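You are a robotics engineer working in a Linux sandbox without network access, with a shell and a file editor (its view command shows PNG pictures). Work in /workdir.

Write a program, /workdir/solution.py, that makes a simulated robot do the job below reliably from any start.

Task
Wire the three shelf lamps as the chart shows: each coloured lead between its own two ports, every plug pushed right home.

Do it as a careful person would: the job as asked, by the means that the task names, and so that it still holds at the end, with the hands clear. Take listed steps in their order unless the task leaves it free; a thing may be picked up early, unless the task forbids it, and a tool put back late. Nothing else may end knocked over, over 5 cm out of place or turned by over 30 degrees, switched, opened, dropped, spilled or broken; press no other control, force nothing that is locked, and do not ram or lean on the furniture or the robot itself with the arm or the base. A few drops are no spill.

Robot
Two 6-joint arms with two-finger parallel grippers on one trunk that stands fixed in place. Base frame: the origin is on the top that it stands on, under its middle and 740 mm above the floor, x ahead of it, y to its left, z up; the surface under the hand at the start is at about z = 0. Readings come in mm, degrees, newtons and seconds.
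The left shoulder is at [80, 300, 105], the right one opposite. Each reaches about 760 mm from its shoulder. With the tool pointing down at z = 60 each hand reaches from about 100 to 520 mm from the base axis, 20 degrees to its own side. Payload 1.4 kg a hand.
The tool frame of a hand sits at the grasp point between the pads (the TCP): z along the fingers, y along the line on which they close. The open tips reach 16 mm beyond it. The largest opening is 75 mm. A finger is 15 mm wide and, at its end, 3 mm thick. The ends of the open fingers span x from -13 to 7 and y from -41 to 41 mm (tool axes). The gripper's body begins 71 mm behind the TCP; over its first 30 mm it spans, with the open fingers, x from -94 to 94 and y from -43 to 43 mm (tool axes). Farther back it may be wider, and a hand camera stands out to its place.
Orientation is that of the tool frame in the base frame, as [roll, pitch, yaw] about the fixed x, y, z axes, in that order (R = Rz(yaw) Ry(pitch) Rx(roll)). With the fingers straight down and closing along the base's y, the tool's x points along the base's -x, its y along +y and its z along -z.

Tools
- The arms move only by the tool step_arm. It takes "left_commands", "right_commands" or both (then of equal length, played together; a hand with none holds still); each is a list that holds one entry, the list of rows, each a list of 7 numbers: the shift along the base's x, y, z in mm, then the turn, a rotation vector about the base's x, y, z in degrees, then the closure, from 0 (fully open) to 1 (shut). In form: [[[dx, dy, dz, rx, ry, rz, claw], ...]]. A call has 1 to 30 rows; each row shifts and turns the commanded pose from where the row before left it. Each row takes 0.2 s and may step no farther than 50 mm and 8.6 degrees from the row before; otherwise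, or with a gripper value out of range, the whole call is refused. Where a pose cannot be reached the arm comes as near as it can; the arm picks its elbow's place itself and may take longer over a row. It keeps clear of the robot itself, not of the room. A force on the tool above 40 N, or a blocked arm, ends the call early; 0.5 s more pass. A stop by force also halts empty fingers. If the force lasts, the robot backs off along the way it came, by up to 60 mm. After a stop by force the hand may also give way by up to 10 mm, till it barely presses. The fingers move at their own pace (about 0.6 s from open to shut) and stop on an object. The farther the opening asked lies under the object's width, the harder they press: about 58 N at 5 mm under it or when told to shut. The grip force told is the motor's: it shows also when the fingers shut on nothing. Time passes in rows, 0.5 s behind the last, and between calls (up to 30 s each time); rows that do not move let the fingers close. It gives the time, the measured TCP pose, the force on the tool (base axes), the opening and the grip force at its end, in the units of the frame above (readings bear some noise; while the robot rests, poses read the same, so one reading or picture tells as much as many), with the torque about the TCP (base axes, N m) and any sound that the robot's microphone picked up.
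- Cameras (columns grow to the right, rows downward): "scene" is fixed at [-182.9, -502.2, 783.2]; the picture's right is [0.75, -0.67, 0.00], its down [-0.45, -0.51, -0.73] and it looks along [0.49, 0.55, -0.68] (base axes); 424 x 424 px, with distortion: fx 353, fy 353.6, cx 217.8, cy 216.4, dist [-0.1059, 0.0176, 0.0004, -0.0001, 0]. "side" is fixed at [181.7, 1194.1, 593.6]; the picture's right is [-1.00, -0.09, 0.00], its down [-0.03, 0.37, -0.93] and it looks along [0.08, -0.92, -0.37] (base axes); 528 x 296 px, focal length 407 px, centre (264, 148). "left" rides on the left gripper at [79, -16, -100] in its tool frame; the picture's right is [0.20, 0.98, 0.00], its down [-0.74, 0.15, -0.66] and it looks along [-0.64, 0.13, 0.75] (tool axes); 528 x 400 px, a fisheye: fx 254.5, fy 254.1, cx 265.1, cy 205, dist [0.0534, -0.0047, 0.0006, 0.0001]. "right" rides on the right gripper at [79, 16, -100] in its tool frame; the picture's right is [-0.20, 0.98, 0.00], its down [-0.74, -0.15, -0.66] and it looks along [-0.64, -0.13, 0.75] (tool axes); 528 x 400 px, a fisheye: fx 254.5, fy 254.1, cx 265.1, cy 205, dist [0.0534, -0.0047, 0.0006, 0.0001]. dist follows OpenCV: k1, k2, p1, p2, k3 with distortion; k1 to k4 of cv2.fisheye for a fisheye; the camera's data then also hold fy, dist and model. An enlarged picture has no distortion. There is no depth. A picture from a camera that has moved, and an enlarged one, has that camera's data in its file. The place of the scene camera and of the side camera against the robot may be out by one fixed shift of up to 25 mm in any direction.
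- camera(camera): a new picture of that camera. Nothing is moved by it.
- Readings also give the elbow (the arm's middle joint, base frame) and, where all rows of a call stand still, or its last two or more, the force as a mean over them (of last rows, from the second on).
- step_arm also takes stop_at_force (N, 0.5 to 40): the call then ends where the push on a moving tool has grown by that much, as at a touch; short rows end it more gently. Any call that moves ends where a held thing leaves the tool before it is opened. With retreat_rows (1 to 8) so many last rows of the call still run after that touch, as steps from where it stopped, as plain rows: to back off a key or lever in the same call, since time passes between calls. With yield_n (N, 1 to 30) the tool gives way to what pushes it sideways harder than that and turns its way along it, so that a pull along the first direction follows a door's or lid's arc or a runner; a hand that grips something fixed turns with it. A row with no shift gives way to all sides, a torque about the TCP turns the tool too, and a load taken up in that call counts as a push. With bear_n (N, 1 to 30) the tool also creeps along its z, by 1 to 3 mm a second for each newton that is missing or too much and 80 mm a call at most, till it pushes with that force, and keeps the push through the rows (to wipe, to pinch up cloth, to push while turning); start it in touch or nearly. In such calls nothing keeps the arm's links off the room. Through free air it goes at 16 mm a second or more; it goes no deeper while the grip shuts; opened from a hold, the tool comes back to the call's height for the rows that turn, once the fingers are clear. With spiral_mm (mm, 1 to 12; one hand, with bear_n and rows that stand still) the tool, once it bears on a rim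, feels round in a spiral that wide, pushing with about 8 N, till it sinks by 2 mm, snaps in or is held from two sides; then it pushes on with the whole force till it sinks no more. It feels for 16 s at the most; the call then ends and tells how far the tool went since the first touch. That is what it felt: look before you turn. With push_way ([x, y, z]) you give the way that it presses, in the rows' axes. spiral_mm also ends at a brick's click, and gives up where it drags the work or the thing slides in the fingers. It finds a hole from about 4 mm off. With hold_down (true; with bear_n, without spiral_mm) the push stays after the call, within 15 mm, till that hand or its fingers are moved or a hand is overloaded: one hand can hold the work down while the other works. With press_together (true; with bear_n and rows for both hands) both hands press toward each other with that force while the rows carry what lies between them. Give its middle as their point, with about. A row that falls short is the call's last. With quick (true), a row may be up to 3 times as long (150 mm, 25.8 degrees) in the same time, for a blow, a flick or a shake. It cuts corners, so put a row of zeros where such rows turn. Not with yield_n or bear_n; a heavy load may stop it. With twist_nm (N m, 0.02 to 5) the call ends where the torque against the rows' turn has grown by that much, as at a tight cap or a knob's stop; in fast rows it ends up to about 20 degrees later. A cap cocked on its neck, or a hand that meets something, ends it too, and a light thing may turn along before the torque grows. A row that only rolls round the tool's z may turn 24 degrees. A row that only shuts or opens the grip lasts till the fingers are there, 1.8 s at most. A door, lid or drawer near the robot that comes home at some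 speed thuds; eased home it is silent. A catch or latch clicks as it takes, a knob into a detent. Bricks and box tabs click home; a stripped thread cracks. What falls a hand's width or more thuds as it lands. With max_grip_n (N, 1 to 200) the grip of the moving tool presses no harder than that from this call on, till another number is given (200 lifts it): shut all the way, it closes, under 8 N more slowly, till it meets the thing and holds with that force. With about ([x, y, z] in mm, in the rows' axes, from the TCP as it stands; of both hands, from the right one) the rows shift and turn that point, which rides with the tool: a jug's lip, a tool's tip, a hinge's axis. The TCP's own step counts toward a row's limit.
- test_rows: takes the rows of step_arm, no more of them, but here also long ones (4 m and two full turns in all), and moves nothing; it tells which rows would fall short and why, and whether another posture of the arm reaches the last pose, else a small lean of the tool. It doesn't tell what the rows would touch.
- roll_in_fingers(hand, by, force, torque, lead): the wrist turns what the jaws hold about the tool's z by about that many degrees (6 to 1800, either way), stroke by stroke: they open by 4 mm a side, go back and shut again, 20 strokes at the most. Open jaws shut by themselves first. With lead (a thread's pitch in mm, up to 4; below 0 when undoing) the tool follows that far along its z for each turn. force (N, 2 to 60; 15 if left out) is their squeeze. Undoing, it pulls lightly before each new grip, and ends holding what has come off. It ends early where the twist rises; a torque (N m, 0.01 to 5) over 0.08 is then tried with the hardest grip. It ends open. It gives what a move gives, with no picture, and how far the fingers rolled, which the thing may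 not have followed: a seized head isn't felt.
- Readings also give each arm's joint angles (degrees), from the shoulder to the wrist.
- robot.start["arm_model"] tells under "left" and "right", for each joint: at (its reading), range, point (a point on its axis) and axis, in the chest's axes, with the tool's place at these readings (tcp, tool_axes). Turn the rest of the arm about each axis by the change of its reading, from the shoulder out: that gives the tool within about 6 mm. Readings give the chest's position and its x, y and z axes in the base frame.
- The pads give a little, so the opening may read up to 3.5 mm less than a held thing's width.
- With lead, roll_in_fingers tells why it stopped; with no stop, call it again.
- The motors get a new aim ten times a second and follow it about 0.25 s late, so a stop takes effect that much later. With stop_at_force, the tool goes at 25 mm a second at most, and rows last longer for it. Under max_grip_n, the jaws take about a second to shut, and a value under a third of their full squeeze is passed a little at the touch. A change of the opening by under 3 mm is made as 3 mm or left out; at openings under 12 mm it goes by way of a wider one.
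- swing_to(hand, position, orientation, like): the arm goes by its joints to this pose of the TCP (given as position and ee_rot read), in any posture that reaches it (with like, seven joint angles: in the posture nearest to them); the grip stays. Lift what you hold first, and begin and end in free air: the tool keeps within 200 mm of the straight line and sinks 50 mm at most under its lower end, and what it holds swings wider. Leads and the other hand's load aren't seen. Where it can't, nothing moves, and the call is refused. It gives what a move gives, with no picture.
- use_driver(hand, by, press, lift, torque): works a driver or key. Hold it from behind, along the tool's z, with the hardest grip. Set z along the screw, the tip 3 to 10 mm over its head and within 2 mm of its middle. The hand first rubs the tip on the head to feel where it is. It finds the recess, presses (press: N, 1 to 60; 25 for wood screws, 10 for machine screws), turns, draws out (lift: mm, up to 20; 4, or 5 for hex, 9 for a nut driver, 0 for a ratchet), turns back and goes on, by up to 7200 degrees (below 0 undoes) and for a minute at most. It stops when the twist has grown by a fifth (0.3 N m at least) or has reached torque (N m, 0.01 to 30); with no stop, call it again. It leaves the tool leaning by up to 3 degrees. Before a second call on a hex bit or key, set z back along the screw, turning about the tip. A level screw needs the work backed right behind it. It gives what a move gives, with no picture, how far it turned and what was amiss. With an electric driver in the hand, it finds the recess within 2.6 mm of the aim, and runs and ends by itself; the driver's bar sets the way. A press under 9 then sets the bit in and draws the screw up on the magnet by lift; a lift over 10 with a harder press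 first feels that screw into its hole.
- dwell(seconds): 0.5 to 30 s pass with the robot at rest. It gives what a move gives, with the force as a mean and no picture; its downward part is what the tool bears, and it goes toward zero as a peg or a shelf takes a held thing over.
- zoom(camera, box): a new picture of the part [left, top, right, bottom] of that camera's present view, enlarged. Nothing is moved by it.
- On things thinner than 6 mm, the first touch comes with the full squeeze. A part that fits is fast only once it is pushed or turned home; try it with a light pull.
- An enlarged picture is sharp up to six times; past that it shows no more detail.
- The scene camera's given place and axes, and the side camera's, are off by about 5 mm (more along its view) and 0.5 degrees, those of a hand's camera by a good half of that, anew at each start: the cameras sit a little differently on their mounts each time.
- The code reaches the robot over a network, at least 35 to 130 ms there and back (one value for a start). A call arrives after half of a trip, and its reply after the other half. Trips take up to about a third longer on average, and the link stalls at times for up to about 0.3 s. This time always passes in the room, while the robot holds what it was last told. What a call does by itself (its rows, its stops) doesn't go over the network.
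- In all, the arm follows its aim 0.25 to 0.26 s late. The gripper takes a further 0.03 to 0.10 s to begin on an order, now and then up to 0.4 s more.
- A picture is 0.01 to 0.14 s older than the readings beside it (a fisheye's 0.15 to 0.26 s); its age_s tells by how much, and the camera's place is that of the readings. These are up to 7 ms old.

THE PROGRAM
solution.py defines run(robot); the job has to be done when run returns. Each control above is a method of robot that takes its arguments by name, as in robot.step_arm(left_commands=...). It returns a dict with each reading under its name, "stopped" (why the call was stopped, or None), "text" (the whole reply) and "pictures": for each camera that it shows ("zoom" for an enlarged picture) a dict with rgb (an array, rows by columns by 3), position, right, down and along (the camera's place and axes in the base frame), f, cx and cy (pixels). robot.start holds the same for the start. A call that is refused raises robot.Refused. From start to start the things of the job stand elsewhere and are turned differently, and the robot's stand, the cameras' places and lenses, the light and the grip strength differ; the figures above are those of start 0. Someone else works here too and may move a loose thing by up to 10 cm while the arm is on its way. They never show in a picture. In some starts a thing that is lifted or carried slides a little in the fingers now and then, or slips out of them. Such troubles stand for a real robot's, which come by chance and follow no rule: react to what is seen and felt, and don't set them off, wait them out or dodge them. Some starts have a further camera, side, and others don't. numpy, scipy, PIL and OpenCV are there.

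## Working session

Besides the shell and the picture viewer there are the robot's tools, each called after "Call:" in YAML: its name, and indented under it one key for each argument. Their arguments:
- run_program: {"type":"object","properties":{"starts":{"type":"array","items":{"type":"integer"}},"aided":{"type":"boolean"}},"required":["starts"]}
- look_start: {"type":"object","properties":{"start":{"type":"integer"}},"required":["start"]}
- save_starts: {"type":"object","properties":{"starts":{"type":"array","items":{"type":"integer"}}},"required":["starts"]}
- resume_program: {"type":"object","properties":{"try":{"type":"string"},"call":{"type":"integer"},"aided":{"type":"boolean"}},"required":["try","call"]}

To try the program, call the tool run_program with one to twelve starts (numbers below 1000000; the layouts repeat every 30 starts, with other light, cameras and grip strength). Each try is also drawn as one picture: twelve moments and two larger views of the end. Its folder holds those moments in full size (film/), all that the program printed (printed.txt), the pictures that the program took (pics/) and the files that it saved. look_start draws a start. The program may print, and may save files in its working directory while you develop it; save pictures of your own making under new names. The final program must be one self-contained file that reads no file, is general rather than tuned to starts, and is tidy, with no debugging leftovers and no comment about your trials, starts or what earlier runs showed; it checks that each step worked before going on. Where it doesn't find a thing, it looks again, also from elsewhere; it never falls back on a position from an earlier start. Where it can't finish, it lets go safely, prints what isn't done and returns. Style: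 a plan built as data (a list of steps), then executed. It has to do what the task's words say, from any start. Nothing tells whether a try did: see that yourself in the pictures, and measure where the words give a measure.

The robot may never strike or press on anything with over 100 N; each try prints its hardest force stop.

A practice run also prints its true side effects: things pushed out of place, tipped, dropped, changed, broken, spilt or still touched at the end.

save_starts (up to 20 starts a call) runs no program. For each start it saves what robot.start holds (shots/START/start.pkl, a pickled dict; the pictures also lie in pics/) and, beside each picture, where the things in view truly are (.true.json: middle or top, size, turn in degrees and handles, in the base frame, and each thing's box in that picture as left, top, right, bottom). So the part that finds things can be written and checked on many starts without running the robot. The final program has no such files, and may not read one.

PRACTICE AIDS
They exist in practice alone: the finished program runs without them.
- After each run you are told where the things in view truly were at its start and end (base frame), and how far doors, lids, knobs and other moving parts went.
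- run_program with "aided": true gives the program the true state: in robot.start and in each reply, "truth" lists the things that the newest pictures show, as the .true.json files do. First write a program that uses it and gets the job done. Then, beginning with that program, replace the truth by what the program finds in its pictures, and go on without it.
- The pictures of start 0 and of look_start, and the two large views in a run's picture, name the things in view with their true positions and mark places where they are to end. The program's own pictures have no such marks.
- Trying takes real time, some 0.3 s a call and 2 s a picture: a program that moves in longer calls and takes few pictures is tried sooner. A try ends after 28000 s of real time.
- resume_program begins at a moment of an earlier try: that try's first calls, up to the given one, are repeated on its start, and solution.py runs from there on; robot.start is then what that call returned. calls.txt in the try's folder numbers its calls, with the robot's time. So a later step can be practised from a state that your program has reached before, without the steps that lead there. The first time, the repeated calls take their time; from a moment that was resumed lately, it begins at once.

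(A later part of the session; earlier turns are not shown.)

```bash
cd /workdir && cat src/d_plug.py
```

```text
# ---------------------------------------------------------------- the plugs
# A plug's frame lies in the middle of its body's front face, with x toward the tip.

BODY, RADIUS, BARREL, SLEEVE = 26.0, 6.4, 10.0, 10.0
AXIS_Z = 6.5
HUES = {"red": (8, 22), "orange": (-49, 17), "yellow": (-88, 19), "blue": (135, 30)}     # against the table
COLOURS = [*HUES, "black"]


class Plug:
    def __init__(self, colour, frame, score):
        self.colour, self.frame, self.score = colour, frame, score

    @property
    def middle(self):
        return middle_of(self.frame)


def lying(place, heading):
    return pose((place[0], place[1], AXIS_Z), turn(Z * heading))


def middle_of(frame):
    return carry(frame, -X * BODY / 2)


def crosses(eye, points, back, front, radius):
    """Whether the rays from the eye through these points meet a cylinder on the plug's axis."""
    rays = points - eye
    slope = rays[:, 1:] / np.where(np.abs(rays[:, :1]) < 1e-6, 1e-6, rays[:, :1])
    x = np.clip(eye[0] - slope @ eye[1:] / (slope ** 2).sum(1), back, front)
    return np.linalg.norm(eye[1:] + (x - eye[0])[:, None] * slope, axis=1) < radius


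def plug_outline(eye):
    """The outline of body and sleeve from this place in the plug's frame, as in board_outline."""
    sideways = unit(np.cross(X, eye))
    toward = np.cross(sideways, X)
    x = np.r_[np.linspace(-1.5, 2 - BODY, 10), -BODY - np.linspace(2, 9, 5)][:, None]
    radius = np.interp(-x, (BODY - 1, BODY, BODY + SLEEVE), (RADIUS, 4.0, 2.8))
    tilt = np.minimum(radius / (eye @ toward), 0.99)
    angles = np.radians(np.arange(0, 360, 12))[:, None]
    radial = np.cos(angles) * sideways + np.sin(angles) * toward
    parts = []
    for sign, end, rounding in ((1, 0, 0.4), (-1, -BODY, 1.0)):
        outward = sign * sideways * np.sqrt(1 - tilt ** 2) + toward * tilt
        parts.append(np.hstack([X * x + radius * outward, X + 0 * x, outward]))
        core, along = X * (end - sign * rounding) + radial * (RADIUS - rounding), np.cross(X, radial)
        outward = unit(np.cross(along, core - eye))
        outward *= np.sign((outward * (radial + sign * X)).sum(1, keepdims=True))
        on_rim = np.minimum((outward * radial).sum(1), sign * outward[:, 0]) >= 0
        parts.append(np.hstack([core + rounding * outward, along, outward])[on_rim])
    points, along, outward = np.split(np.vstack(parts), 3, axis=1)
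    clear = ~np.any([crosses(eye, points + 0.8 * outward, *part) for part in (
        (0.3 - BODY, -0.3, RADIUS), (-BODY - SLEEVE, -BODY, 3.4), (-BODY - 30, -BODY - SLEEVE, 3), (0, BARREL, 3))], 0)
    return points[clear], along[clear], outward[clear]


def tints(rgb):
    """Redness and blueness against green, and brightness, all as logarithms."""
    red, green, blue = np.moveaxis(np.log(rgb + 3), -1, 0)
    return np.stack([1.5 * (red - green), blue - green, green], -1)


def ramp(values, none, full):
    return np.clip((values - none) / (full - none), 0, 1).astype(np.float32)


def table_grid(view, z, pitch):
    """The places in front of the board that the picture shows well enough, and their pixels."""
    eye = view.frame[:3, 3]
    x, y = np.meshgrid(np.arange(-420, -5, pitch), eye[1] + np.arange(-400, 400, pitch))
    places = np.stack([x, y, 0 * x + z], -1)
    pixels = view.project(places)
    good = view.shows(pixels) & (np.abs(y) < 630) & (view.scale(places) > 0.6) & (unit(eye - places)[..., 2] > 0.2)
    return places[good], pixels[good]


def colour_maps(view, table):
    """For each colour of lead, how far every pixel may be of it, and how far it surely is.

    The two differ under a cable that crosses it, and for black, which is hard to tell from its
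    shadow. A gleam is a pale streak in a strong colour, and is given the colour around it.
    """
    tint = tints(cv2.GaussianBlur(view.rgb, (0, 0), 0.8)) - table
    scale = view.focal[0] / max(100, 1.2 * view.frame[2, 3])

    def closed(image, width):
        return cv2.morphologyEx(image, cv2.MORPH_CLOSE, np.ones((2 * int(width * scale / 2) + 1,) * 2, np.uint8))

    chroma, darkness = tint[..., :2], closed(tint[..., 2], 24) - tint[..., 2]
    strength = np.linalg.norm(chroma, axis=2)
    gleam = (closed(strength, 8) > np.maximum(strength + 0.08, 0.7)) & (strength > 0.15)
    gleam &= closed(tint[..., 2], 8) - tint[..., 2] < 0.1
    around = cv2.GaussianBlur(np.dstack([chroma, 1 + 0 * strength]) * strength[..., None] ** 4, (0, 0), 2 * scale)
    chroma = np.where(gleam[..., None], around[..., :2] / (around[..., 2:] + 1e-6), chroma)
    strength, hue = np.linalg.norm(chroma, axis=2), np.degrees(np.arctan2(chroma[..., 1], chroma[..., 0]))
    maps = {colour: np.dstack([ramp(strength, 0.3, 0.6) * ramp(np.abs(wrapped(hue - middle)), width + 5, width - 5)] * 2)
            for colour, (middle, width) in HUES.items()}
    cool, grey = ramp(cv2.GaussianBlur(chroma @ np.array([-0.56, 0.83]), (0, 0), 1.0), 0, 0.1), ramp(strength, 0.75, 0.55)
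    dark = grey * ramp(darkness + 0.25 * cool * ramp(darkness, 0.2, 0.5), 0.55, 0.9)
    dark = np.maximum(dark, closed(dark, 6) * cool * grey)
    maps["black"] = np.dstack([dark * (0.85 + 0.15 * cool), dark * (0.3 + 0.7 * cool)])
    for colour in COLOURS:
        crossing = cv2.dilate(np.max([maps[other][..., 1] for other in COLOURS if other != colour], 0), None)
        maps[colour][..., 0] = np.maximum(maps[colour][..., 0], 0.9 * crossing * closed(maps[colour][..., 1], 9))
    return maps


def table_tint(view):
    _, pixels = table_grid(view, 0, 6)
    tint = tints(view.rgb[tuple(pixels.round().astype(int).T[::-1])])
    return np.median(tint[tint[:, 2] >= np.median(tint[:, 2])], 0)


def likeness(view, image, frame, shifts):
    """How well a plug in this frame, moved by each of these shifts, fills its outline in a colour map."""
    eye = carry(inverse(frame), view.frame[:3, 3])
    points, _, outward = plug_outline(eye)
    tail, nose = X * np.linspace(-BODY - 3, -BODY - 16, 8)[:, None], X * np.linspace(3, 16, 8)[:, None]
    tail, nose = (line[~crosses(eye, line, -BODY, 0, RADIUS + 1)] for line in (tail, nose))
    probes = np.vstack([points - 1.8 * outward, tail, points + 2.2 * outward, nose])
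    inside = np.arange(len(probes)) < len(points) + len(tail)
    pixels = view.project(carry(frame, probes) + shifts[:, None])
    values, seen = view.sample(image, pixels), view.shows(pixels)
    means = [(values[..., k] * seen)[:, part].sum(1) / np.maximum(seen[:, part].sum(1), 0.8 * part.sum())
             for k, part in enumerate((inside, ~inside))]
    return means[0] - means[1]


def find_plugs(view, maps, colours):
    """The plugs of these colours that lie on the table in this picture."""
    places, pixels = table_grid(view, AXIS_Z, 2)
    rows, columns = pixels.round().astype(int).T[::-1]
    found = []
    for colour in colours:
        mask = (cv2.GaussianBlur(maps[colour][..., 0], (0, 0), 1.0) > 0.4).astype(np.uint8)
        depth = cv2.distanceTransform(mask, cv2.DIST_L2, 5)[rows, columns] / view.scale(places)
        left = np.flatnonzero((depth > 3.6) & (depth < 12))
        for _ in range(12):
            if not len(left):
                break
            seed = places[left[np.abs(depth[left] - 6.5).argmin()]]
            near = np.linalg.norm(places[left] - seed, axis=1) < 24
            shifts, left = places[left[near]] - seed, left[~near]
            trials = []
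            for heading in range(0, 360, 10):
                frame = lying(seed, heading) @ pose(X * BODY / 2)
                scores = likeness(view, maps[colour], frame, shifts)
                trials.append((scores.max(), shifted(frame, shifts[scores.argmax()])))
            score, frame = max(trials, key=lambda trial: trial[0])
            whole = carry(frame, [(BARREL, 0, 0), (-BODY - SLEEVE - 6, 0, 0), (-BODY / 2, 0, 0)])
            if score > 0.55 and view.shows(view.project(whole)).all():
                better, _ = fit_plug(view, frame, colour, (2, 2, 0.01, 0.01, 0.01, 5), (1.5, 1.5, 1))
                refit = likeness(view, maps[colour], better, np.zeros((1, 3)))[0]
                found.append(Plug(colour, better if refit > score - 0.08 else frame, max(score, refit)))
    plugs = []
    for plug in sorted(found, key=lambda plug: -plug.score):
        if all(np.linalg.norm(middle_of(plug.frame) - middle_of(other.frame)) > (20 if other.colour == plug.colour else 9)
               for other in plugs):
            plugs.append(plug)
    return plugs


def refind_plug(view, guess, colour):
    """The frame of a lying plug that is expected close to this one, and how well it shows there."""
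    shifts = np.array([(x, y, 0) for x in np.arange(-6, 6.1, 1.5) for y in np.arange(-6, 6.1, 1.5)])
    trials = []
    for angle in (0, -5, 5, -10, 10):
        frame = guess @ pose(-X * BODY / 2, turn(Z * angle)) @ pose(X * BODY / 2)
        scores = likeness(view, view.maps[colour], frame, shifts) - 0.01 * np.linalg.norm(shifts, axis=1) - 0.003 * abs(angle)
        trials.append((scores.max(), shifted(frame, shifts[scores.argmax()])))
    score, frame = max(trials, key=lambda trial: trial[0])
    better, _ = fit_plug(view, frame, colour, (2, 2, 0.01, 0.01, 0.01, 5), (1.5, 1, 0.6))
    refit = likeness(view, view.maps[colour], better, np.zeros((1, 3)))[0]
    return better if refit > score - 0.08 else frame, max(score, refit)


def fit_plug(view, guess, colour, spread, reaches=(4, 2.5, 1.5, 1, 0.6)):
    """The plug's frame from its outline, and the share of the outline that fits."""
    x, share = np.zeros(6), 0
    image = tints(cv2.GaussianBlur(view.rgb, (0, 0), 0.5 + view.scale(guess[:3, 3]) / 8))
    for reach in reaches:
        plug = guess @ twist(x)
        camera = inverse(plug) @ view.frame
        scale = view.scale(plug[:3, 3])
        inner = view.project(np.array([(along, side, 0) for along in np.linspace(-5, 5 - BODY, 6)
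                                       for side in (-3, 0, 3)]), camera)
        points, along, outward = plug_outline(camera[:3, 3])
        pixels, across = view.normals(points, along, outward, camera)
        keep = view.shows(pixels)
        if keep.sum() < 8 or view.shows(inner).sum() < 3:
            return plug, 0
        own = np.median(view.sample(image, inner)[view.shows(inner)], 0)
        unlike = np.linalg.norm((image - own) * [1, 1, 0.6 if colour == "black" else 0.1], axis=2).astype(np.float32)
        points, across = points[keep], across[keep]
        found, strength = view.edges(unlike, pixels[keep], across, max(1.5, reach * scale))
        weight = (strength > 0.02) / (0.15 * scale + 0.3)

        def errors(step):
            return ((view.project(points, inverse(guess @ twist(step)) @ view.frame) - found) * across).sum(1) * weight

        x, _ = solve(errors, x, spread, outlier=1 + reach)
        share = np.mean((np.abs(errors(x)) < 2) & (weight > 0))
    return guess @ twist(x), share


def seated_frame(port, depth=0.0):
    return pose(port_place(port) + X * depth)


def stand_out(view, port, colour):
    """How far a plug stands out of its port in a picture from straight above, or None if it isn't there.

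    The plug's rear rim is measured against the front edges of the board.
    """
    for reach in (2, 1):
        points, along, outward = board_outline(view.frame[:3, 3])
        near = (np.abs(points - port_place(port))[:, :2] < (5, 35)).all(1) & (along[:, 1] > 0.5) & (outward[:, 0] < -0.5)
        if near.any():
            pixels, across = view.normals(points[near], along[near], outward[near])
            scale = view.scale(points[near])
            found, strength = view.edges(view.root, pixels, across, reach * scale.mean())
            misses = (((found - pixels) * across).sum(1) / scale)[view.shows(pixels) & (strength > 0.1)]
            view.frame = shifted(view.frame, X * (np.median(misses) if len(misses) > 3 else 0))
    cover = port_place(port) + [(x, y, RADIUS) for x in (-5, 40) for y in (-15, 15)]
    cv2.fillConvexPoly(view.hidden, cv2.convexHull(np.clip(view.project(cover), -3000, 3000).astype(np.int32)), 1)
    shifts = np.array([(x, y, 0) for x in np.arange(-10, 1.1) for y in np.arange(-3, 3.1)])
    scores = likeness(view, view.maps[colour], seated_frame(port), shifts) + 0.002 * shifts[:, 0]
    frame, share = fit_plug(view, shifted(seated_frame(port), shifts[scores.argmax()]), colour,
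                            (3, 1, 0.3, 0.01, 0.5, 2), (3, 1.5, 1, 0.6))
    view.fit = frame, scores.max(), share  #dbg
    return -frame[0, 3] if scores.max() > 0.35 else None


# ---------------------------------------------------------------- the cables

AROUND = np.stack(np.meshgrid(np.arange(-45, 21), np.arange(-24, 25), -2), -1)[:, :, 0].astype(float)
HOOP_HEIGHTS = (0, 12, 24, 36, 48, 60)


def cable_mask(view, colour, places, width=3):
    pixels = view.project(places)
    mask = (view.sample(view.maps[colour][..., 1], pixels) > 0.5) & view.shows(pixels)
    return cv2.morphologyEx(mask.astype(np.uint8), cv2.MORPH_OPEN, np.ones((width, width), np.uint8)) > 0


def cables_around(view, frame, colour, tied):
    """Which of the places AROUND a plug have a cable lying on them, and which may have one in the air.

    The leads that are tied to a port stand off the table, and one picture doesn't tell how far.
    """
    eye = carry(inverse(frame), view.frame[:3, 3])
    low, high = np.zeros((2, *AROUND.shape[:2]), bool)
    for height in HOOP_HEIGHTS if tied else (0,):
        places = AROUND + Z * height
        body, tail, barrel = (crosses(eye, places.reshape(-1, 3), *part).reshape(low.shape) for part in (
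            (-BODY - 2, 2, RADIUS + 2), (-BODY - 60, -BODY, 8), (0, BARREL + 3, 4.5)))
        for other in COLOURS:
            mask = cable_mask(view, other, carry(frame, places))
            mask &= ~(body | tail | barrel) if other == colour else True
            mask &= ~(barrel | body & (colour == "blue")) if other == "black" else True
            mask = cv2.morphologyEx(mask.astype(np.uint8), cv2.MORPH_OPEN, np.ones((3, 3), np.uint8)) > 0
            low |= mask & (height == 0)
            high |= mask & (other in tied)
    return low, high


def cable_on_top(view, frame, colour, tied):
    """Whether a lead that is tied to a port lies over this plug. Blue in the shade looks black."""
    others = tied - {colour} - ({"black"} if colour == "blue" else set())
    places = np.stack(np.meshgrid(np.arange(4 - BODY, BARREL, 0.5), np.arange(-4, 4.1, 0.5), RADIUS - 1), -1)[:, :, 0]
    on_body = places[..., 0] < -2
    on_barrel = (np.abs(places[..., 1]) < 2.5) & ~on_body
    return any((cable_mask(view, other, carry(frame, places - 3 * Z * on_barrel[..., None]), 5)
                & (on_body | on_barrel & (other != "black"))).sum() > 30 for other in others)


def pulls(view, colour, spot, tied):
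    """Ways to move the plug at a spot into the open by its cable, the best first.

    Each is a frame on a free stretch of the cable and a shift that keeps clear of the tied leads.
    """
    corner = np.array([spot[0] - 200, spot[1] - 200, 0])
    grid = corner + np.stack(np.meshgrid(np.arange(400), np.arange(400), 2.5, indexing="ij"), -1)[:, :, 0]
    own = cable_mask(view, colour, grid, 2)
    depth = cv2.distanceTransform(np.uint8(own), cv2.DIST_L2, 5)
    barred = np.any([grid[..., 0] > -45] + [cable_mask(view, other, grid + Z * height, 2)
                                            for other in tied - {colour} for height in HOOP_HEIGHTS[:4]], 0)
    taken = np.any([barred] + [cable_mask(view, other, grid, 2) for other in COLOURS if other != colour], 0)
    way, space, room = (cv2.distanceTransform(np.uint8(~mask), cv2.DIST_L2, 5)
                        for mask in (barred, taken, taken | (depth > 4.5) | ~view.shows(view.project(grid))))

    def at(image, place):
        return image[tuple(np.clip(place - corner, 0, 399).astype(int)[:2])]

    costs = np.linalg.norm((grid - spot)[..., :2], axis=2) + 8 * np.maximum(0, 18 - room)
    costs[(depth < 1.5) | (room < 9)] = np.inf
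    found = []
    for _ in range(16):
        cost, best = costs.min(), np.unravel_index(costs.argmin(), costs.shape)
        if np.isinf(cost):
            break
        away = np.linalg.norm(grid - grid[best], axis=2)
        costs[away < 12] = np.inf
        points = grid[(away < 10) & own]
        sizes, axes = np.linalg.eigh(np.cov(points[:, :2].T))
        if sizes[1] < max(18, 5 * sizes[0]):
            continue
        place = points.mean(0)
        for bearing, length in product(range(0, 360, 30), (40, 60, 80)):
            shift = turn(Z * bearing) @ X * length
            trail = (place + shift - spot) * [1, 1, 0]
            gain = np.linalg.norm(trail) - distance(place, spot)
            if gain > 25 and all(at(way, place + share * shift) > 9 for share in np.linspace(0, 1, 12)):
                landing = spot + unit(trail) * gain
                total = 0.3 * cost - 3 * min(at(space, landing), 30) + 25 * unit(trail)[0] + max(0, -220 - landing[0])
                found.append((total, lying(place, np.degrees(np.arctan2(axes[1, 1], axes[0, 1]))), shift))
    return [pull[1:] for pull in sorted(found, key=lambda pull: pull[0])]


def hoop_depth(ports, place):
    """How far a place lies inside the hoop that a lead is likely to make between two ports."""
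    a, b = (port_place(port)[:2] for port in ports)
    t = np.linspace(0, 1, 25)[:, None]
    curve = a + (b - a) * t * t * (3 - 2 * t) - X[:2] * (45 + (720 - 1.1 * distance(a, b)) * t * (1 - t))
    return cv2.pointPolygonTest(np.float32([a, *curve, b]), place[:2].tolist(), True)
```

```bash
cd /workdir && cat src/e_arm.py src/f_room.py src/c_hand.py
```

```text
# ---------------------------------------------------------------- the arms

FRICTION = np.array([0.4, 1.0, 1.0, 1.15, 0.85, 0.9])           # degrees that a joint trails its aim
STIFFNESS = np.radians([80, 80, 80, 10, 10, 10]) * 1000         # N mm to a degree
TURNING = [0, 1, 3, 4, 5, 6]
BOARD_AHEAD = 450                                               # the middle of the search for the board
DOWN = np.diag([-1.0, 1.0, -1.0])


def leaning(place, heading, lean):
    """The tool's pose with the fingers pointing down, and forward along this heading by the lean."""
    return pose(place, turn(Z * heading) @ turn(-Y * lean) @ DOWN)


class Chain:
    """The kinematics of one arm in the robot's base frame."""

    def __init__(self, model, chest):
        self.rest = np.array(model["at"])[TURNING]
        self.low, self.high = np.array(model["range"])[TURNING].T
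        self.points = np.array(model["point"])[TURNING] + chest
        self.axes = unit(np.array(model["axis"])[TURNING])
        self.tool = pose(np.add(model["tcp"], chest), squared_up(np.transpose(model["tool_axes"])))

    def links(self, joints):
        """The tool's pose, and a point on each joint's axis with that axis."""
        frame, pivots, axes = np.eye(4), [], []
        for axis, point, angle in zip(self.axes, self.points, joints - self.rest):
            pivots.append(carry(frame, point))
            axes.append(frame[:3, :3] @ axis)
            swing = turn(axis * angle)
            frame = frame @ pose(point - swing @ point, swing)
        return frame @ self.tool, np.array(pivots), np.array(axes)

    def forward(self, joints):
        return self.links(joints)[0]

    def slopes(self, joints, point=(0, 0, 0)):
        """The tool's pose, and how a point of it shifts and turns with each joint."""
        tool, pivots, axes = self.links(joints)
        return tool, np.vstack([np.radians(np.cross(axes, carry(tool, point) - pivots)).T, axes.T])

    def inverse(self, goal, joints=None):
        if joints is None:
            out = carry(goal, -166 * Z) - self.points[0]
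            bearing = np.degrees(np.arctan2(out[1], out[0]))
            joints = np.array([-bearing, 15, 100, 50, 90, wrapped(heading_of(goal @ pose(axes=turn(Z * 90))) - 90 - bearing)])
        for _ in range(25):
            tool, slopes = self.slopes(joints)
            error = np.r_[goal[:3, 3] - tool[:3, 3], turn_of(goal[:3, :3] @ tool[:3, :3].T)]
            if np.abs(error).max() < 0.005:
                return joints
            step = np.linalg.lstsq(slopes, error, rcond=1e-4)[0]
            joints = joints + step * min(1, 20 / np.abs(step).max())
        return None

    def margin(self, joints):
        """Degrees left to the nearest limit, or to the stretched elbow."""
        return min((joints - self.low).min(), (self.high - joints).min(), (joints[2] - 18) / 2)

    def cramped(self, joints):
        """Whether the hand is so near its own shoulder that only the robot can tell if it is clear."""
        hand = carry(self.forward(joints), HAND_SKIN)
        near = np.linalg.norm(hand[:, :2] - self.points[0, :2], axis=1) < 80
        return joints[2] > 144 or (near & (hand[:, 2] < 180)).any()


class Arm:
    """One arm with its camera. It learns from its pictures of the board where it truly is."""

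    def __init__(self, robot, side):
        self.robot, self.side = robot, side
        self.chain = Chain(robot.start["arm_model"][side], robot.start["chest position"])
        self.read(robot.start)
        self.aim, self.bias = self.chain.forward(self.joints), np.zeros(6)
        self.gap, self.held, self.wide = 75.0, None, None
        self.mount = camera_mount(side)
        self.stand, self.errors, self.fixes = pose(-BOARD_AHEAD * X), np.zeros(18), []
        self.local, self.local_joints = np.zeros(6), self.joints

    def read(self, reply):
        self.reply = reply  #dbg
        told = np.array(reply[self.side + "_joint angles"])[TURNING]
        axes = Rotation.from_euler("xyz", reply[self.side + "_ee_rot"], degrees=True).as_matrix()
        joints = self.chain.inverse(pose(reply[self.side + "_position"], axes), told)
        self.joints = told if joints is None else joints
        self.opening, self.time = reply[self.side + "_finger_gap"], reply["time"]

    # ---- where the tool truly is

    def base(self, errors=None):
        errors = self.errors if errors is None else errors
        return pose((*errors[:2], 0), turn(Z * errors[2])) @ self.stand

    def modelled(self, joints, errors):
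        """The tool's pose with the base's place, joint offsets, sag and a last twist put right."""
        sag = np.r_[0, errors[9:12], 0, 0] * (joints - self.chain.rest) / 100
        return self.base(errors) @ self.chain.forward(joints + errors[3:9] + sag) @ twist(errors[12:])

    def tool(self, joints=None):
        joints = self.joints if joints is None else joints
        fade = np.exp(-0.5 * np.sum(((joints - self.local_joints) / 20) ** 2))
        return self.modelled(joints, self.errors) @ twist(fade * self.local)

    def own_side(self, place, heading, lean):
        """A pose that is given in the base frame for the left arm, mirrored for the right one."""
        sign = 1 if self.side == "left" else -1
        return self.base() @ leaning(np.multiply(place, [1, sign, 1]), heading * sign, lean)

    def joints_for(self, goal, near=None):
        """The joint readings at which the tool truly has this pose, or None if it is out of reach."""
        back = inverse(self.base())
        joints = self.chain.inverse(back @ goal) if near is None else near
        for _ in range(3):
            if joints is not None:
                joints = self.chain.inverse(back @ goal @ inverse(back @ self.tool(joints)) @ self.chain.forward(joints), joints)
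        return joints if joints is not None and self.chain.margin(joints) > 0 else None

    def learn(self, fix, joints):
        """Take in where the camera was seen to be at these joint readings."""
        slack = np.diag(np.square([0.6, 0.6, 0.6, 0.2, 0.2, 0.2]))
        weight = np.linalg.cholesky(np.linalg.inv(np.linalg.inv(fix.information) + slack)).T
        self.fixes = self.fixes[:6] + self.fixes[6:][-20:] + [(joints, inverse(fix.frame), weight)]
        spread = [30, 30, 5] + [2] * 6 + [1.5] * 3 + [1.5] * 3 + [0.5] * 3

        def errors(x):
            return np.concatenate([w @ twist_of(seen @ self.modelled(angles, x) @ self.mount)
                                   for angles, seen, w in self.fixes])

        self.errors, _ = solve(errors, self.errors, spread, outlier=3, rounds=2 if len(self.fixes) > 4 else 6)
        camera = self.modelled(joints, self.errors) @ self.mount
        step = np.linalg.solve(fix.information + np.linalg.inv(4 * slack),
                               fix.information @ twist_of(inverse(camera) @ fix.frame))
        self.local, self.local_joints = twist_of(self.mount @ twist(step) @ inverse(self.mount)), joints

    # ---- pictures

    def view(self, picture, margin):
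        view = View(picture, self.tool() @ self.mount)
        gap = self.opening if self.held is None else 2 * RADIUS
        view.hidden = np.maximum(view.hidden, hand_cover(view, self.mount, gap, margin))
        return view

    def look(self, margin=1.0):
        self.wide = self.view(self.robot.camera(camera=self.side)["pictures"][self.side], margin)
        return self.wide

    def zoom(self, place, width):
        """An enlarged picture of this many millimetres around a place."""
        frame = self.tool() @ self.mount
        half = np.clip(self.wide.scale(place, frame) * width / 2, 40, 150)
        middle = np.clip(self.wide.project(place, frame), half, self.wide.size - half)
        box = [int(round(k)) for k in (*(middle - half), *(middle + half))]
        return self.view(self.robot.zoom(camera=self.side, box=box)["pictures"]["zoom"], 0.3)

    # ---- moving

    def play(self, aims, gap=None):
        """Send the motors through these joint angles. Gives the robot's replies as text."""
        self.gap = self.gap if gap is None else gap
        claw = float(np.clip(1 - self.gap / 75, 0, 1))
        rows, aim = [], self.aim
        for goal in (self.chain.forward(joints + self.bias) for joints in aims):
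            size = max(np.linalg.norm(goal[:3, 3] - aim[:3, 3]) / 45,
                       np.linalg.norm(turn_of(goal[:3, :3] @ aim[:3, :3].T)) / 8)
            for left in range(int(size) + 1, 0, -1):
                part = blend(aim, goal, 1 / left)
                shift = np.round(part[:3, 3] - aim[:3, 3], 1)
                swing = np.round(turn_of(part[:3, :3] @ aim[:3, :3].T), 1)
                aim = pose(aim[:3, 3] + shift, turn(swing) @ aim[:3, :3])
                rows.append(([*shift.tolist(), *swing.tolist(), claw], aim))
        text = ""
        for first in range(0, len(rows), 30):
            batch = rows[first:first + 30]
            reply = self.robot.step_arm(**{self.side + "_commands": [[row for row, _ in batch]]})
            self.read(reply)
            self.aim, text = batch[-1][1], text + reply["text"]
            trace(self, reply)  #dbg
            if reply["stopped"] or "out of reach" in reply["text"]:
                self.aim, self.bias = self.chain.forward(self.joints), np.zeros(6)
                if reply["stopped"]:
                    raise Stopped(f"the {self.side} arm was stopped ({reply['stopped']})", text)
                raise Short(f"the {self.side} arm fell short", text)
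        return text

    def hindered(self, path):
        """Whether the robot finds that the arm would meet its body on a path, or a little nearer in."""
        if not any(map(self.chain.cramped, path)):
            return False
        rows, aim = [], self.aim
        for joints in path[::-len(path) // 15][::-1]:
            goal = self.chain.forward(joints)
            goal = shifted(goal, 7 * unit((self.chain.points[0] - goal[:3, 3]) * [1, 1, 0]) * (len(path) == 1))
            rows.append([*(goal - aim)[:3, 3].tolist(), *turn_of(goal[:3, :3] @ aim[:3, :3].T).tolist(), 0.5])
            aim = goal
        text = self.robot.test_rows(**{self.side + "_commands": [rows]})["text"]
        note("    test", len(path), text[:150])  #dbg
        return "fall short" in text

    def line(self, joints, goal, step):
        """Joint angles along a straight line of the tool from these angles on, or None."""
        start, path = self.tool(joints), [joints]
        size = max(np.linalg.norm(goal[:3, 3] - start[:3, 3]) / step,
                   np.linalg.norm(turn_of(goal[:3, :3] @ start[:3, :3].T)) / min(7, step / 3))
        for share in np.linspace(0, 1, int(size) + 2)[1:]:
            path.append(self.joints_for(blend(start, goal, share), path[-1]))
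            if path[-1] is None:
                return None
        return path[1:]

    def led(self, path):
        """The aims for a path, each joint led ahead by its friction."""
        lead, aims = np.zeros(6), []
        for before, joints in zip([self.joints, *path], path):
            lead = np.clip(lead + 8 * (joints - before), -FRICTION, FRICTION)
            aims.append(joints + 0.8 * lead)
        return aims

    def move(self, goal, step=30, gap=None):
        path = self.line(self.joints, goal, step)
        if path is None:
            raise Trouble(f"the {self.side} arm can't go that way")
        self.play(self.led(path) + path[-1:], gap)

    def settle(self, goal, within=(2.5, 2.5, 0.9), tries=3):
        """Come to rest at a pose close by. Swinging the aims ever less leaves no friction standing."""
        joints = self.joints_for(goal, self.joints)
        if joints is None:
            raise Trouble(f"the {self.side} arm can't reach there")
        sizes = [*np.repeat([1.3, -1.15, 1.0, -0.85, 0.7, -0.5], 2), 0]
        for _ in range(tries):
            self.play([joints + size * FRICTION * [1, 1, -1, 1, 1, 1] for size in sizes])
            self.bias = np.clip(self.bias + 0.6 * (joints - self.joints), -2, 2)
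            if (np.abs(self.tool()[:3, 3] - goal[:3, 3]) < within).all():
                break

    def strain(self, joints, force):
        """How far the aims have to lead to press on the held plug with this force."""
        slopes = self.chain.slopes(joints, self.held[:3, 3])[1][:3]
        return slopes.T @ (force @ self.base()[:3, :3]) * np.degrees(1) / STIFFNESS

    def grip(self, gap):
        self.play([self.joints] * 4, gap)


# ---------------------------------------------------------------- keeping clear

def spaced(corners, pitch):
    """Points along the lines between all of these corners."""
    corners = np.array(corners, float)
    return np.vstack([np.linspace(a, b, int(np.linalg.norm(b - a) / pitch) + 2)
                      for k, a in enumerate(corners) for b in corners[k + 1:]])


FINGER_SKIN = np.vstack([spaced(FINGER_PARTS[0], 7), spaced(FINGER_PARTS[1], 14),
                         spaced([(-52, 0, -47), (-52, 18, -50), (-94, 0, -66), (-94, 18, -66)], 10)])
HAND_SKIN = np.vstack([spaced([(x, y, z) for x in (-94, 20) for y in (-43, 43) for z in (-71, -101)], 16),
                       spaced([(x, y, z) for x in (60, 97) for y in (-38, 38) for z in (-88, -130)], 16),
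                       spaced([(x, y, z) for x in (-35, 35) for y in (-35, 35) for z in (-101, -200)], 25)])
FIXTURES = [(low, high) for low, high, _ in BOXES + [PLANK]] + [
    ((15, 205, 62), (50, 235, 80)), ((85, -700, 0), (400, 700, 400))] + [
    ((12, PORTS[port] - 24, 62), (70, PORTS[port] + 24, 129)) for port in PORTS if "lamp" in port]


def clearance(arm, joints, gap, taken):
    """How far the hand stays from the table, the board, the plugs in it and the rest of the robot."""
    tool, base = arm.tool(joints), arm.base()
    fingers = carry(tool, np.vstack([on_finger(FINGER_SKIN, gap, sign) for sign in (1, -1)]))
    hand = carry(tool, HAND_SKIN)
    points = np.vstack([fingers, hand])
    boxes = FIXTURES + [((-45, PORTS[port] - 7, 25), (0, PORTS[port] + 7, 41)) for port in taken]
    low, high = np.array(boxes).transpose(1, 0, 2)[:, :, None]
    room = np.linalg.norm(np.maximum(0, np.maximum(low - points, points - high)), axis=2).min()
    other = -1 if arm.side == "left" else 1
    posts = carry(base, [(0, 0, 0)] + [(x, 320 * other, 0) for x in (60, 180, 300)])
    wrist = carry(base, arm.chain.links(joints)[1][3:5])
    sides = min(points[:, 1].min(), wrist[:, 1].min() - 40) - (PLANK[0][1] - 190)
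    return min(room, sides, hand[:, 2].min() - 15, fingers[:, 2].min() + 10,
               np.linalg.norm(points[:, :2] - posts[:, None, :2], axis=2).min() - 70)


def stance(arm, tool, gap, taken, room=4, margin=3.5):
    """The joint angles for this pose of the tool if it is within reach and clear, else None."""
    joints = arm.joints_for(tool)
    if joints is None or arm.chain.margin(joints) < margin or clearance(arm, joints, gap, taken) < room:
        return None
    return None if arm.hindered([joints]) else joints


def ways(arm, goal, end, height):
    """Paths for the tool to a pose: up, across and down."""
    start = arm.tool()
    for rise, back in ((0, 0), (0, 40), (30, 0), (30, 60), (60, 0), (60, 30), (-30, 0), (0, 100), (100, 0)):
        first, last = (shifted(tool, X * min(0, -30 - back - tool[0, 3]) * (back > 0) + Z * max(0, height + rise - tool[2, 3]))
                       for tool in (start, goal))
        up, over = arm.line(arm.joints, first, 20), arm.joints_for(last, end)
        down = None if up is None or over is None else arm.line(over, goal, 20)
        if down is None:
            continue
        steps = int(max(np.abs(over - up[-1]).max() / 5, np.linalg.norm(first[:3, 3] - last[:3, 3]) / 35)) + 2
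        for across in (arm.line(up[-1], last, 35), list(np.linspace(up[-1], over, steps)[1:])):
            if across is not None and np.abs(across[-1] - over).max() < 1:
                yield up + across + down


def route(arm, goal, taken, height=75):
    """The first path to a pose that keeps well clear, or else the one that keeps clearest."""
    end = arm.joints_for(goal)
    if end is None:
        raise Trouble(f"the {arm.side} arm can't reach there")
    gap, tight = max(arm.gap, arm.opening), []
    needed = min(8, *(clearance(arm, joints, gap, taken) - 1.5 for joints in (arm.joints, end)))
    for path in ways(arm, goal, end, height):
        room = min(clearance(arm, joints, gap, taken) for joints in path)
        if room > min(1, needed) and not arm.hindered(path):
            if room > needed:
                return path
            tight.append((room, path))
    if not tight:
        raise Trouble(f"the {arm.side} arm has no clear way")
    return max(tight, key=lambda way: way[0])[1]


# ---------------------------------------------------------------- the hand

FINGER_OUTLINE = np.array([(-52.4, 0, -47.3), (-6.3, 0, 15.9), (5.9, 0, 15.7), (6.1, 2.7, 15.8),
                           (6.2, 7.6, -11.7), (6.4, 20.4, -42.5)])
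FINGER_PARTS = [[(6, 0, 16), (6, 2.7, 16), (-6.3, 0, 16), (-6.3, 2.7, 16), (6, 0, -12), (6, 7.6, -12), (-27, 0, -12)],
                [(6, 0, -12), (6, 7.6, -12), (-27, 0, -12), (6.5, 22, -43), (7, 23, -62), (7, 0, -62),
                 (-60, 0, -56), (-30, 19, -50)]]
PALM = [(8, -44, -56), (8, 44, -56), (-20, -44, -64), (-20, 44, -64), (14, -44, -84), (14, 44, -84)]


def camera_mount(side):
    sign = 1 if side == "left" else -1
    right, along = np.array([0.2032 * sign, 0.979, 0]), np.array([-0.643, 0.1335 * sign, 0.754])
    return pose((78.8, -16.4 * sign, -100.2), squared_up(np.column_stack([right, np.cross(along, right), along])))


def on_finger(points, gap, sign):
    return (np.array(points, float) + Y * gap / 2) * [1, sign, 1]


def hand_cover(view, mount, gap, margin):
    """The mask of the pixels that the hand itself takes up, widened by a margin in mm."""
    mask = np.zeros(view.hidden.shape, np.uint8)
    for corners in [on_finger(part, gap, sign) for part in FINGER_PARTS for sign in (1, -1)] + [np.array(PALM, float)]:
        shares = np.linspace(0, 1, 5)[:, None, None, None]
        points = (shares * corners[:, None] + (1 - shares) * corners).reshape(-1, 3)
        pixels = np.clip(view.project(points, mount), -5000, 5000).round().astype(np.int32)
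        cv2.fillConvexPoly(mask, cv2.convexHull(pixels), 1)
    size = 2 * round(margin * view.focal[0] / 130) + 1
    return cv2.dilate(mask, cv2.getStructuringElement(cv2.MORPH_ELLIPSE, (size, size))).astype(np.float32)


def fit_mount(view, mount):
    """The camera's pose on the hand from the outline of the open fingers, and the share that fits."""
    points, along, outward = [], [], []
    for sign in (1, -1):
        corners = on_finger(FINGER_OUTLINE, 75, sign)
        for k, (first, last, count) in enumerate(((.3, .95, 12), (.2, .8, 4), (.3, .7, 6), (.1, .85, 10), (.1, .7, 8))):
            for share in np.linspace(first, last, count):
                points.append(corners[k] + share * (corners[k + 1] - corners[k]))
                along.append(unit(corners[k + 1] - corners[k]))
                outward.append(Z if k == 2 else Y * sign * (1 if k > 2 else -1))
    points, along, outward = map(np.array, (points, along, outward))
    x, zoom = np.zeros(6), view.focal[0] / 254
    for reach in (14, 10, 6, 4, 2):
        pixels, across = view.normals(points, along, outward, mount @ twist(x))
        found, strength = view.edges(view.grey, pixels, across, reach * zoom)
        weight = ((strength > 2) & view.shows(pixels)) / (0.4 * zoom)

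        def errors(step):
            return ((view.project(points, mount @ twist(step)) - found) * across).sum(1) * weight

        x, _ = solve(errors, x, (3, 3, 4, 0.25, 0.25, 0.25), outlier=reach / 2)
    return mount @ twist(x), np.mean((np.abs(errors(x)) < 2) & (weight > 0))
```

```bash
cd /workdir && cat src/b_board.py src/bb_chart.py dev/dbg.py; ls dev runs | head -150
```

```text
# ---------------------------------------------------------------- the board

PORT_Z = 34.0
PORTS = {"power out": 335, "dimmer in": 242, "dimmer out": 198, "brass lamp": 100, "splitter in": 0,
         "splitter 1": -40, "splitter 2": -80, "splitter 3": -120, "white lamp": -225,
         "green lamp": -340}
BOXES = [((0, y - half, 11.2), (62, y + half, 62), 4.3) for y, half in
         ((335, 37.2), (220, 47.5), (100, 27.5), (-60, 85), (-225, 27.5), (-340, 27.5))]
PLANK = ((0.4, -400, 0), (70, 390, 11.6), 1.0)
Fix = namedtuple("Fix", "frame information share ports")


def port_place(port):
    return np.array([0, PORTS[port], PORT_Z])


def board_edges(spacing=4):
    """Points on the rounded edges of the boxes: core point, direction, side, radius, box."""
    rows = []
    for index, (low, high, radius) in enumerate(BOXES + [PLANK]):
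        middle, half = np.add(low, high) / 2, np.subtract(high, low) / 2 - radius
        for axis, along in enumerate(np.eye(3)):
            count = max(1, int(2 * half[axis] / spacing))
            for signs in ((1, 1), (1, -1), (-1, 1), (-1, -1)):
                side = np.insert(signs, axis, 0)
                for share in (2 * np.arange(count) + 1) / count - 1:
                    rows.append([*middle + half * (side + 0.94 * share * along), *along, *side, radius, index])
    return np.array(rows)


BOARD_EDGES = board_edges()


def board_outline(eye):
    """The outline of the board from this place: points, their directions, outward directions."""
    core, along, side, radius, owner = np.split(BOARD_EDGES, [3, 6, 9, 10], axis=1)
    outward = unit(np.cross(along, core - eye))
    outward *= np.sign((outward * side).sum(1, keepdims=True))
    points = core + radius * outward
    seen = (outward * side > -1e-9).all(1)
    for index, (low, high, _) in enumerate(BOXES + [PLANK]):
        a, b = ((np.add(corner, inset) - eye) / (points - eye + 1e-9) for corner, inset in ((low, .8), (high, -.8)))
        enter, leave = np.minimum(a, b).max(1), np.maximum(a, b).min(1)
        seen &= (enter >= leave) | (enter >= 1) | (owner[:, 0] == index)
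    return points[seen], along[seen], outward[seen]


def find_hole(view, frame, place, reach):
    """The pixel of the port's hole within this many mm of its expected place, or None."""
    pitch, rim = 0.25, 22
    half = int(reach / pitch) + rim
    y, z = np.meshgrid(*[np.arange(-half, half + 1) * pitch] * 2)
    patch = view.sample(view.grey, view.project(place + np.stack([0 * y, y, z], -1), frame))
    radius = np.hypot(*np.meshgrid(*[np.arange(-rim, rim + 1) * pitch] * 2)).astype(np.float32)
    disc = np.clip((radius - 3.0) / 0.8, -0.5, 0.5)
    ring = np.exp(-0.5 * ((radius - 3.3) / 0.45) ** 2) - np.float32(0.3) * (radius < 2.8)
    score = np.maximum(*(cv2.matchTemplate(patch, form, cv2.TM_CCOEFF_NORMED) for form in (disc, ring)))
    _, best, _, (a, b) = cv2.minMaxLoc(score)
    if best < 0.7 or min(a, b) == 0 or max(a, b) == len(score) - 1:
        return None
    offset = np.array([a + summit(*score[b, a - 1:a + 2]), b + summit(*score[b - 1:b + 2, a])])
    return view.project(place + np.r_[0, (offset + rim - half) * pitch], frame)


def fit_board(view, guess, empty, reaches=(8, 5, 3, 2), spread=(4, 4, 4, 1, 1, 1)):
    """The camera's pose from the board's outline and the holes of the empty ports."""
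    x, information, share, holes = np.zeros(6), None, 0, {}
    for reach in reaches:
        frame = guess @ twist(x)
        points, along, outward = board_outline(frame[:3, 3])
        pixels, across = view.normals(points, along, outward, frame)
        keep = view.shows(pixels + 3 * across) & view.shows(pixels - 3 * across)
        keep &= view.scale(points, frame) > 0.6
        if keep.sum() < 30:
            return None
        points, across = points[keep], across[keep]
        found, strength = view.edges(view.root, pixels[keep], across, reach)
        weight = (strength > 0.3) / 1.2
        holes = {}
        for port in empty:
            place = port_place(port)
            scale = view.scale(place, frame)
            if scale > 0.9 and view.shows(view.project(place + 3.5 * np.array([Y, -Y, Z, -Z]), frame)).all():
                hole = find_hole(view, frame, place, max(1.5, reach / scale))
                if hole is not None:
                    holes[port] = hole
        places = np.reshape([port_place(port) for port in holes], (-1, 3))
        centres = np.reshape(list(holes.values()), (-1, 2))

        def errors(step):
            trial = guess @ twist(step)
            outline = ((view.project(points, trial) - found) * across).sum(1) * weight
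            return np.r_[outline, np.tile((view.project(places, trial) - centres).ravel(), 12)]

        x, information = solve(errors, x, spread, outlier=reach / 5)
        share = np.mean((np.abs(errors(x)[:len(points)]) < 0.8) & (weight > 0))
    return Fix(guess @ twist(x), information, share, list(holes))


def search_board(view):
    """The camera's pose when the board may stand anywhere along the table."""
    blurred = cv2.GaussianBlur(view.root, (0, 0), 1.5)
    gx, gy = (cv2.Sobel(blurred, cv2.CV_32F, *order) / 8 for order in ((1, 0), (0, 1)))
    tensor = np.dstack([(gx * gx - gy * gy).sum(2), 2 * (gx * gy).sum(2)])
    tensor /= np.linalg.norm(tensor, axis=2, keepdims=True) + 0.15 ** 2
    tensor[view.hidden > 0] = 0
    guesses = []
    for y in np.arange(-260, 261, 5):
        points, along, outward = board_outline(view.frame[:3, 3] + Y * y)
        near = view.scale(points - Y * y) > 0.6
        points, along, outward = points[near], along[near], outward[near]
        steps = np.arange(-60, 61, 3)
        for yaw in np.arange(-10, 11, 2) if near.sum() > 30 else ():
            frame = pose(view.frame[:3, 3] + Y * y, turn(Z * yaw) @ view.frame[:3, :3])
            _, across = view.normals(points, along, outward, frame)
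            doubled = np.stack([across[:, 0] ** 2 - across[:, 1] ** 2, 2 * across.prod(1)], 1)
            seen = view.sample(tensor, view.project(points - steps[:, None, None] * X, frame), outside=0)
            scores = (seen * doubled).sum((1, 2))
            guesses.append((scores.max(), shifted(frame, X * steps[scores.argmax()])))
    frames = []
    for _, frame in sorted(guesses, key=lambda guess: -guess[0]):
        if len(frames) < 10 and all(np.abs(twist_of(inverse(other) @ frame) / [15, 15, 15, 4, 4, 4]).max() > 1
                                    for other in frames):
            frames.append(frame)
    fixes = [fit_board(view, frame, PORTS, (12, 8, 6, 4, 3, 2), (10, 10, 10, 3, 3, 3)) for frame in frames]
    return max(filter(None, fixes), key=lambda fix: fix.share + 0.1 * len(fix.ports), default=None)


# ---------------------------------------------------------------- the chart

CHART_FOOT, CHART_UP = np.array([104, 0, 98]), np.array([0.5, 0, 0.866])
INKS = {"red": (0.28, 0.9, 1), "orange": (0.12, 0.58, 1), "yellow": (0.05, 0.25, 1), "blue": (1, 0.8, 0.38),
        "black": (0.9, 0.93, 1)}        # how much red, green and blue light each ink takes away


def chart_readings(view):
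    """Count what lines across the chart's wires say: the colours at the ports, from left to right.

    The chart draws the ports in a row, in the order that they have on the board. Just under that
    row a line crosses one wire to a port, and so each colour twice.
    """
    names, readings = list(INKS) * 2, Counter()
    inks = unit(np.array([INKS[name] for name in names]))
    y, up = np.meshgrid(np.arange(360, -360, -1), np.arange(90, 240, 2))
    for slant in np.linspace(-0.09, 0.09, 7):
        pixels = view.project(CHART_FOOT + y[..., None] * Y + (up + slant * y)[..., None] * CHART_UP)
        light = cv2.GaussianBlur(np.log(view.sample(view.rgb, pixels) + 3), (5, 1), 1.0)
        paper = cv2.morphologyEx(light, cv2.MORPH_CLOSE, np.ones((1, 15), np.uint8))
        ink = cv2.blur(paper - light, (3, 1))
        strength, white = ink.max(2), paper.min(2)
        wires = (strength > 0.18) & (strength == cv2.dilate(strength, np.ones((1, 11), np.uint8)))
        wires &= (white > np.percentile(white, 90) - 0.45) & view.shows(pixels)
        for row in np.flatnonzero(wires.sum(1) == len(PORTS)):
            match = unit(ink[row, wires[row]]) @ inks.T
            wire, chosen = linear_sum_assignment(-match)
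            if (match[wire, chosen] > np.maximum(0.96, match.max(1) - 0.02)).all():
                readings[tuple(names[k] for k in chosen)] += 1
    return readings


import pickle, time as _time
np.set_printoptions(precision=1, suppress=True, linewidth=200)
_S = dict(n=0, t=0, calls=0, truth=None, log=open('log.txt', 'w'))
def note(*a):
    print(f"{_S['t']:5.0f} c{_S['calls']}", *a, file=_S['log'], flush=True)
def keep(view, kind, arm, **more):
    _S['n'] += 1; name = f"{_S['n']:03d}{kind}"
    print(f"{_S['t']:5.0f} c{_S['calls']}", '    pic', name, file=_S['log'], flush=True)
    pickle.dump(dict(rgb=view.rgb.astype(np.uint8), f=view.focal[0], fy=view.focal[1], cx=view.centre[0] + .5, cy=view.centre[1] + .5,
                     model='fisheye' if view.fisheye is not None else None, dist=view.fisheye, frame=view.frame, hidden=view.hidden > .5,
                     mount=arm.mount, side=arm.side, gap=arm.opening, held=arm.held, joints=arm.joints, truth=_S['truth'], **more), open(name + '.pkl', 'wb'))
def trace(arm, L):
    _S['t'] = L['time']
    extra = [l for l in L['text'].split('\n') if not l.startswith(('right_', 'chest', 'left_', 'time', 'stops so far')) and 'joints allow' not in l]
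    F = L[arm.side + '_contact_force']
    if extra or np.linalg.norm(F) > 14: note('    ~', arm.side[0], arm.tool()[:3, 3], 'F', F, extra or '')
def true_depth(port):
    t = _S['truth']
    if not t: return ''
    t = t['things'] if isinstance(t, dict) else t
    by = -_S['job'].arms[0].base()[1, 3]
    return [o['centre'][0] for o in t if 'plug' in o['name'] and o['centre'][2] > 25 and abs(o['centre'][1] - by - PORTS[port]) < 18]
_init = Job.__init__
def _job_init(self, robot): _init(self, robot); _S['job'] = self
Job.__init__ = _job_init
class _Spy:
    def __init__(s, r): s.r = r; s.start = r.start; s.Refused = r.Refused
    def __getattr__(s, k):
        def f(**a):
            _S['calls'] += 1; L = getattr(s.r, k)(**a)
            if L.get('truth'): _S['truth'] = L['truth']
            return L
        return f
_run = run
def run(robot): _run(_Spy(robot))
TIME_LIMIT = 1300
_trace = trace
def trace(arm, L):
    _trace(arm, L)
    if L['time'] > 1450: note('CAP'); raise SystemExit
dev:
S.py
S_old.py
all.py
an1.py
an2.py
base.py
bm.py
dbg.py
ev.pkl
ev.py
evs.py
f1.py
f2.py
f3.py
f4.py
f5.py
f6.py
f7.py
f8.py
fing.pkl
frames.pkl
ins.py
ins2.py
lay.py
lg.sh
mk.sh
mock.py
montage.py
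ms.py
po.pkl
po2.pkl
r1.py
rect.py
s0.png
scenes0.png
scenes12.png
scenes24.png
sh.py
show.py
t1.py
t10.py
t11.py
t12.py
t13.py
t14.py
t15.py
t16.py
t17.py
t18.py
t2.py
t3.py
t30.py
t31.py
t32.py
t33.py
t4.py
t5.py
t6.py
t7.py
t8.py
t9.py
tr.py
tri.py
u.py
undef.py
v.png
vis.py
x1.py
x2.py
x3.py
x4.py
x5.py
x6.py
x7.py

runs:
003_start0
004_start0
005_start0
006_start0
007_start0
008_start0
009_start0
009_start3
010_start0
011_start0
012_start0
013_start0
014_start0
015_start0
016_start1
016_start11
016_start21
016_start25
016_start6
016_start7
017_start0
017_start7
018_start0
019_start0
020_start0
021_start0
021_start1
021_start11
021_start21
021_start25
021_start7
022_start1
022_start21
022_start7
023_start1
023_start21
024_start0
024_start1
024_start21
025_start0
025_start1
025_start11
025_start21
025_start25
025_start7
```

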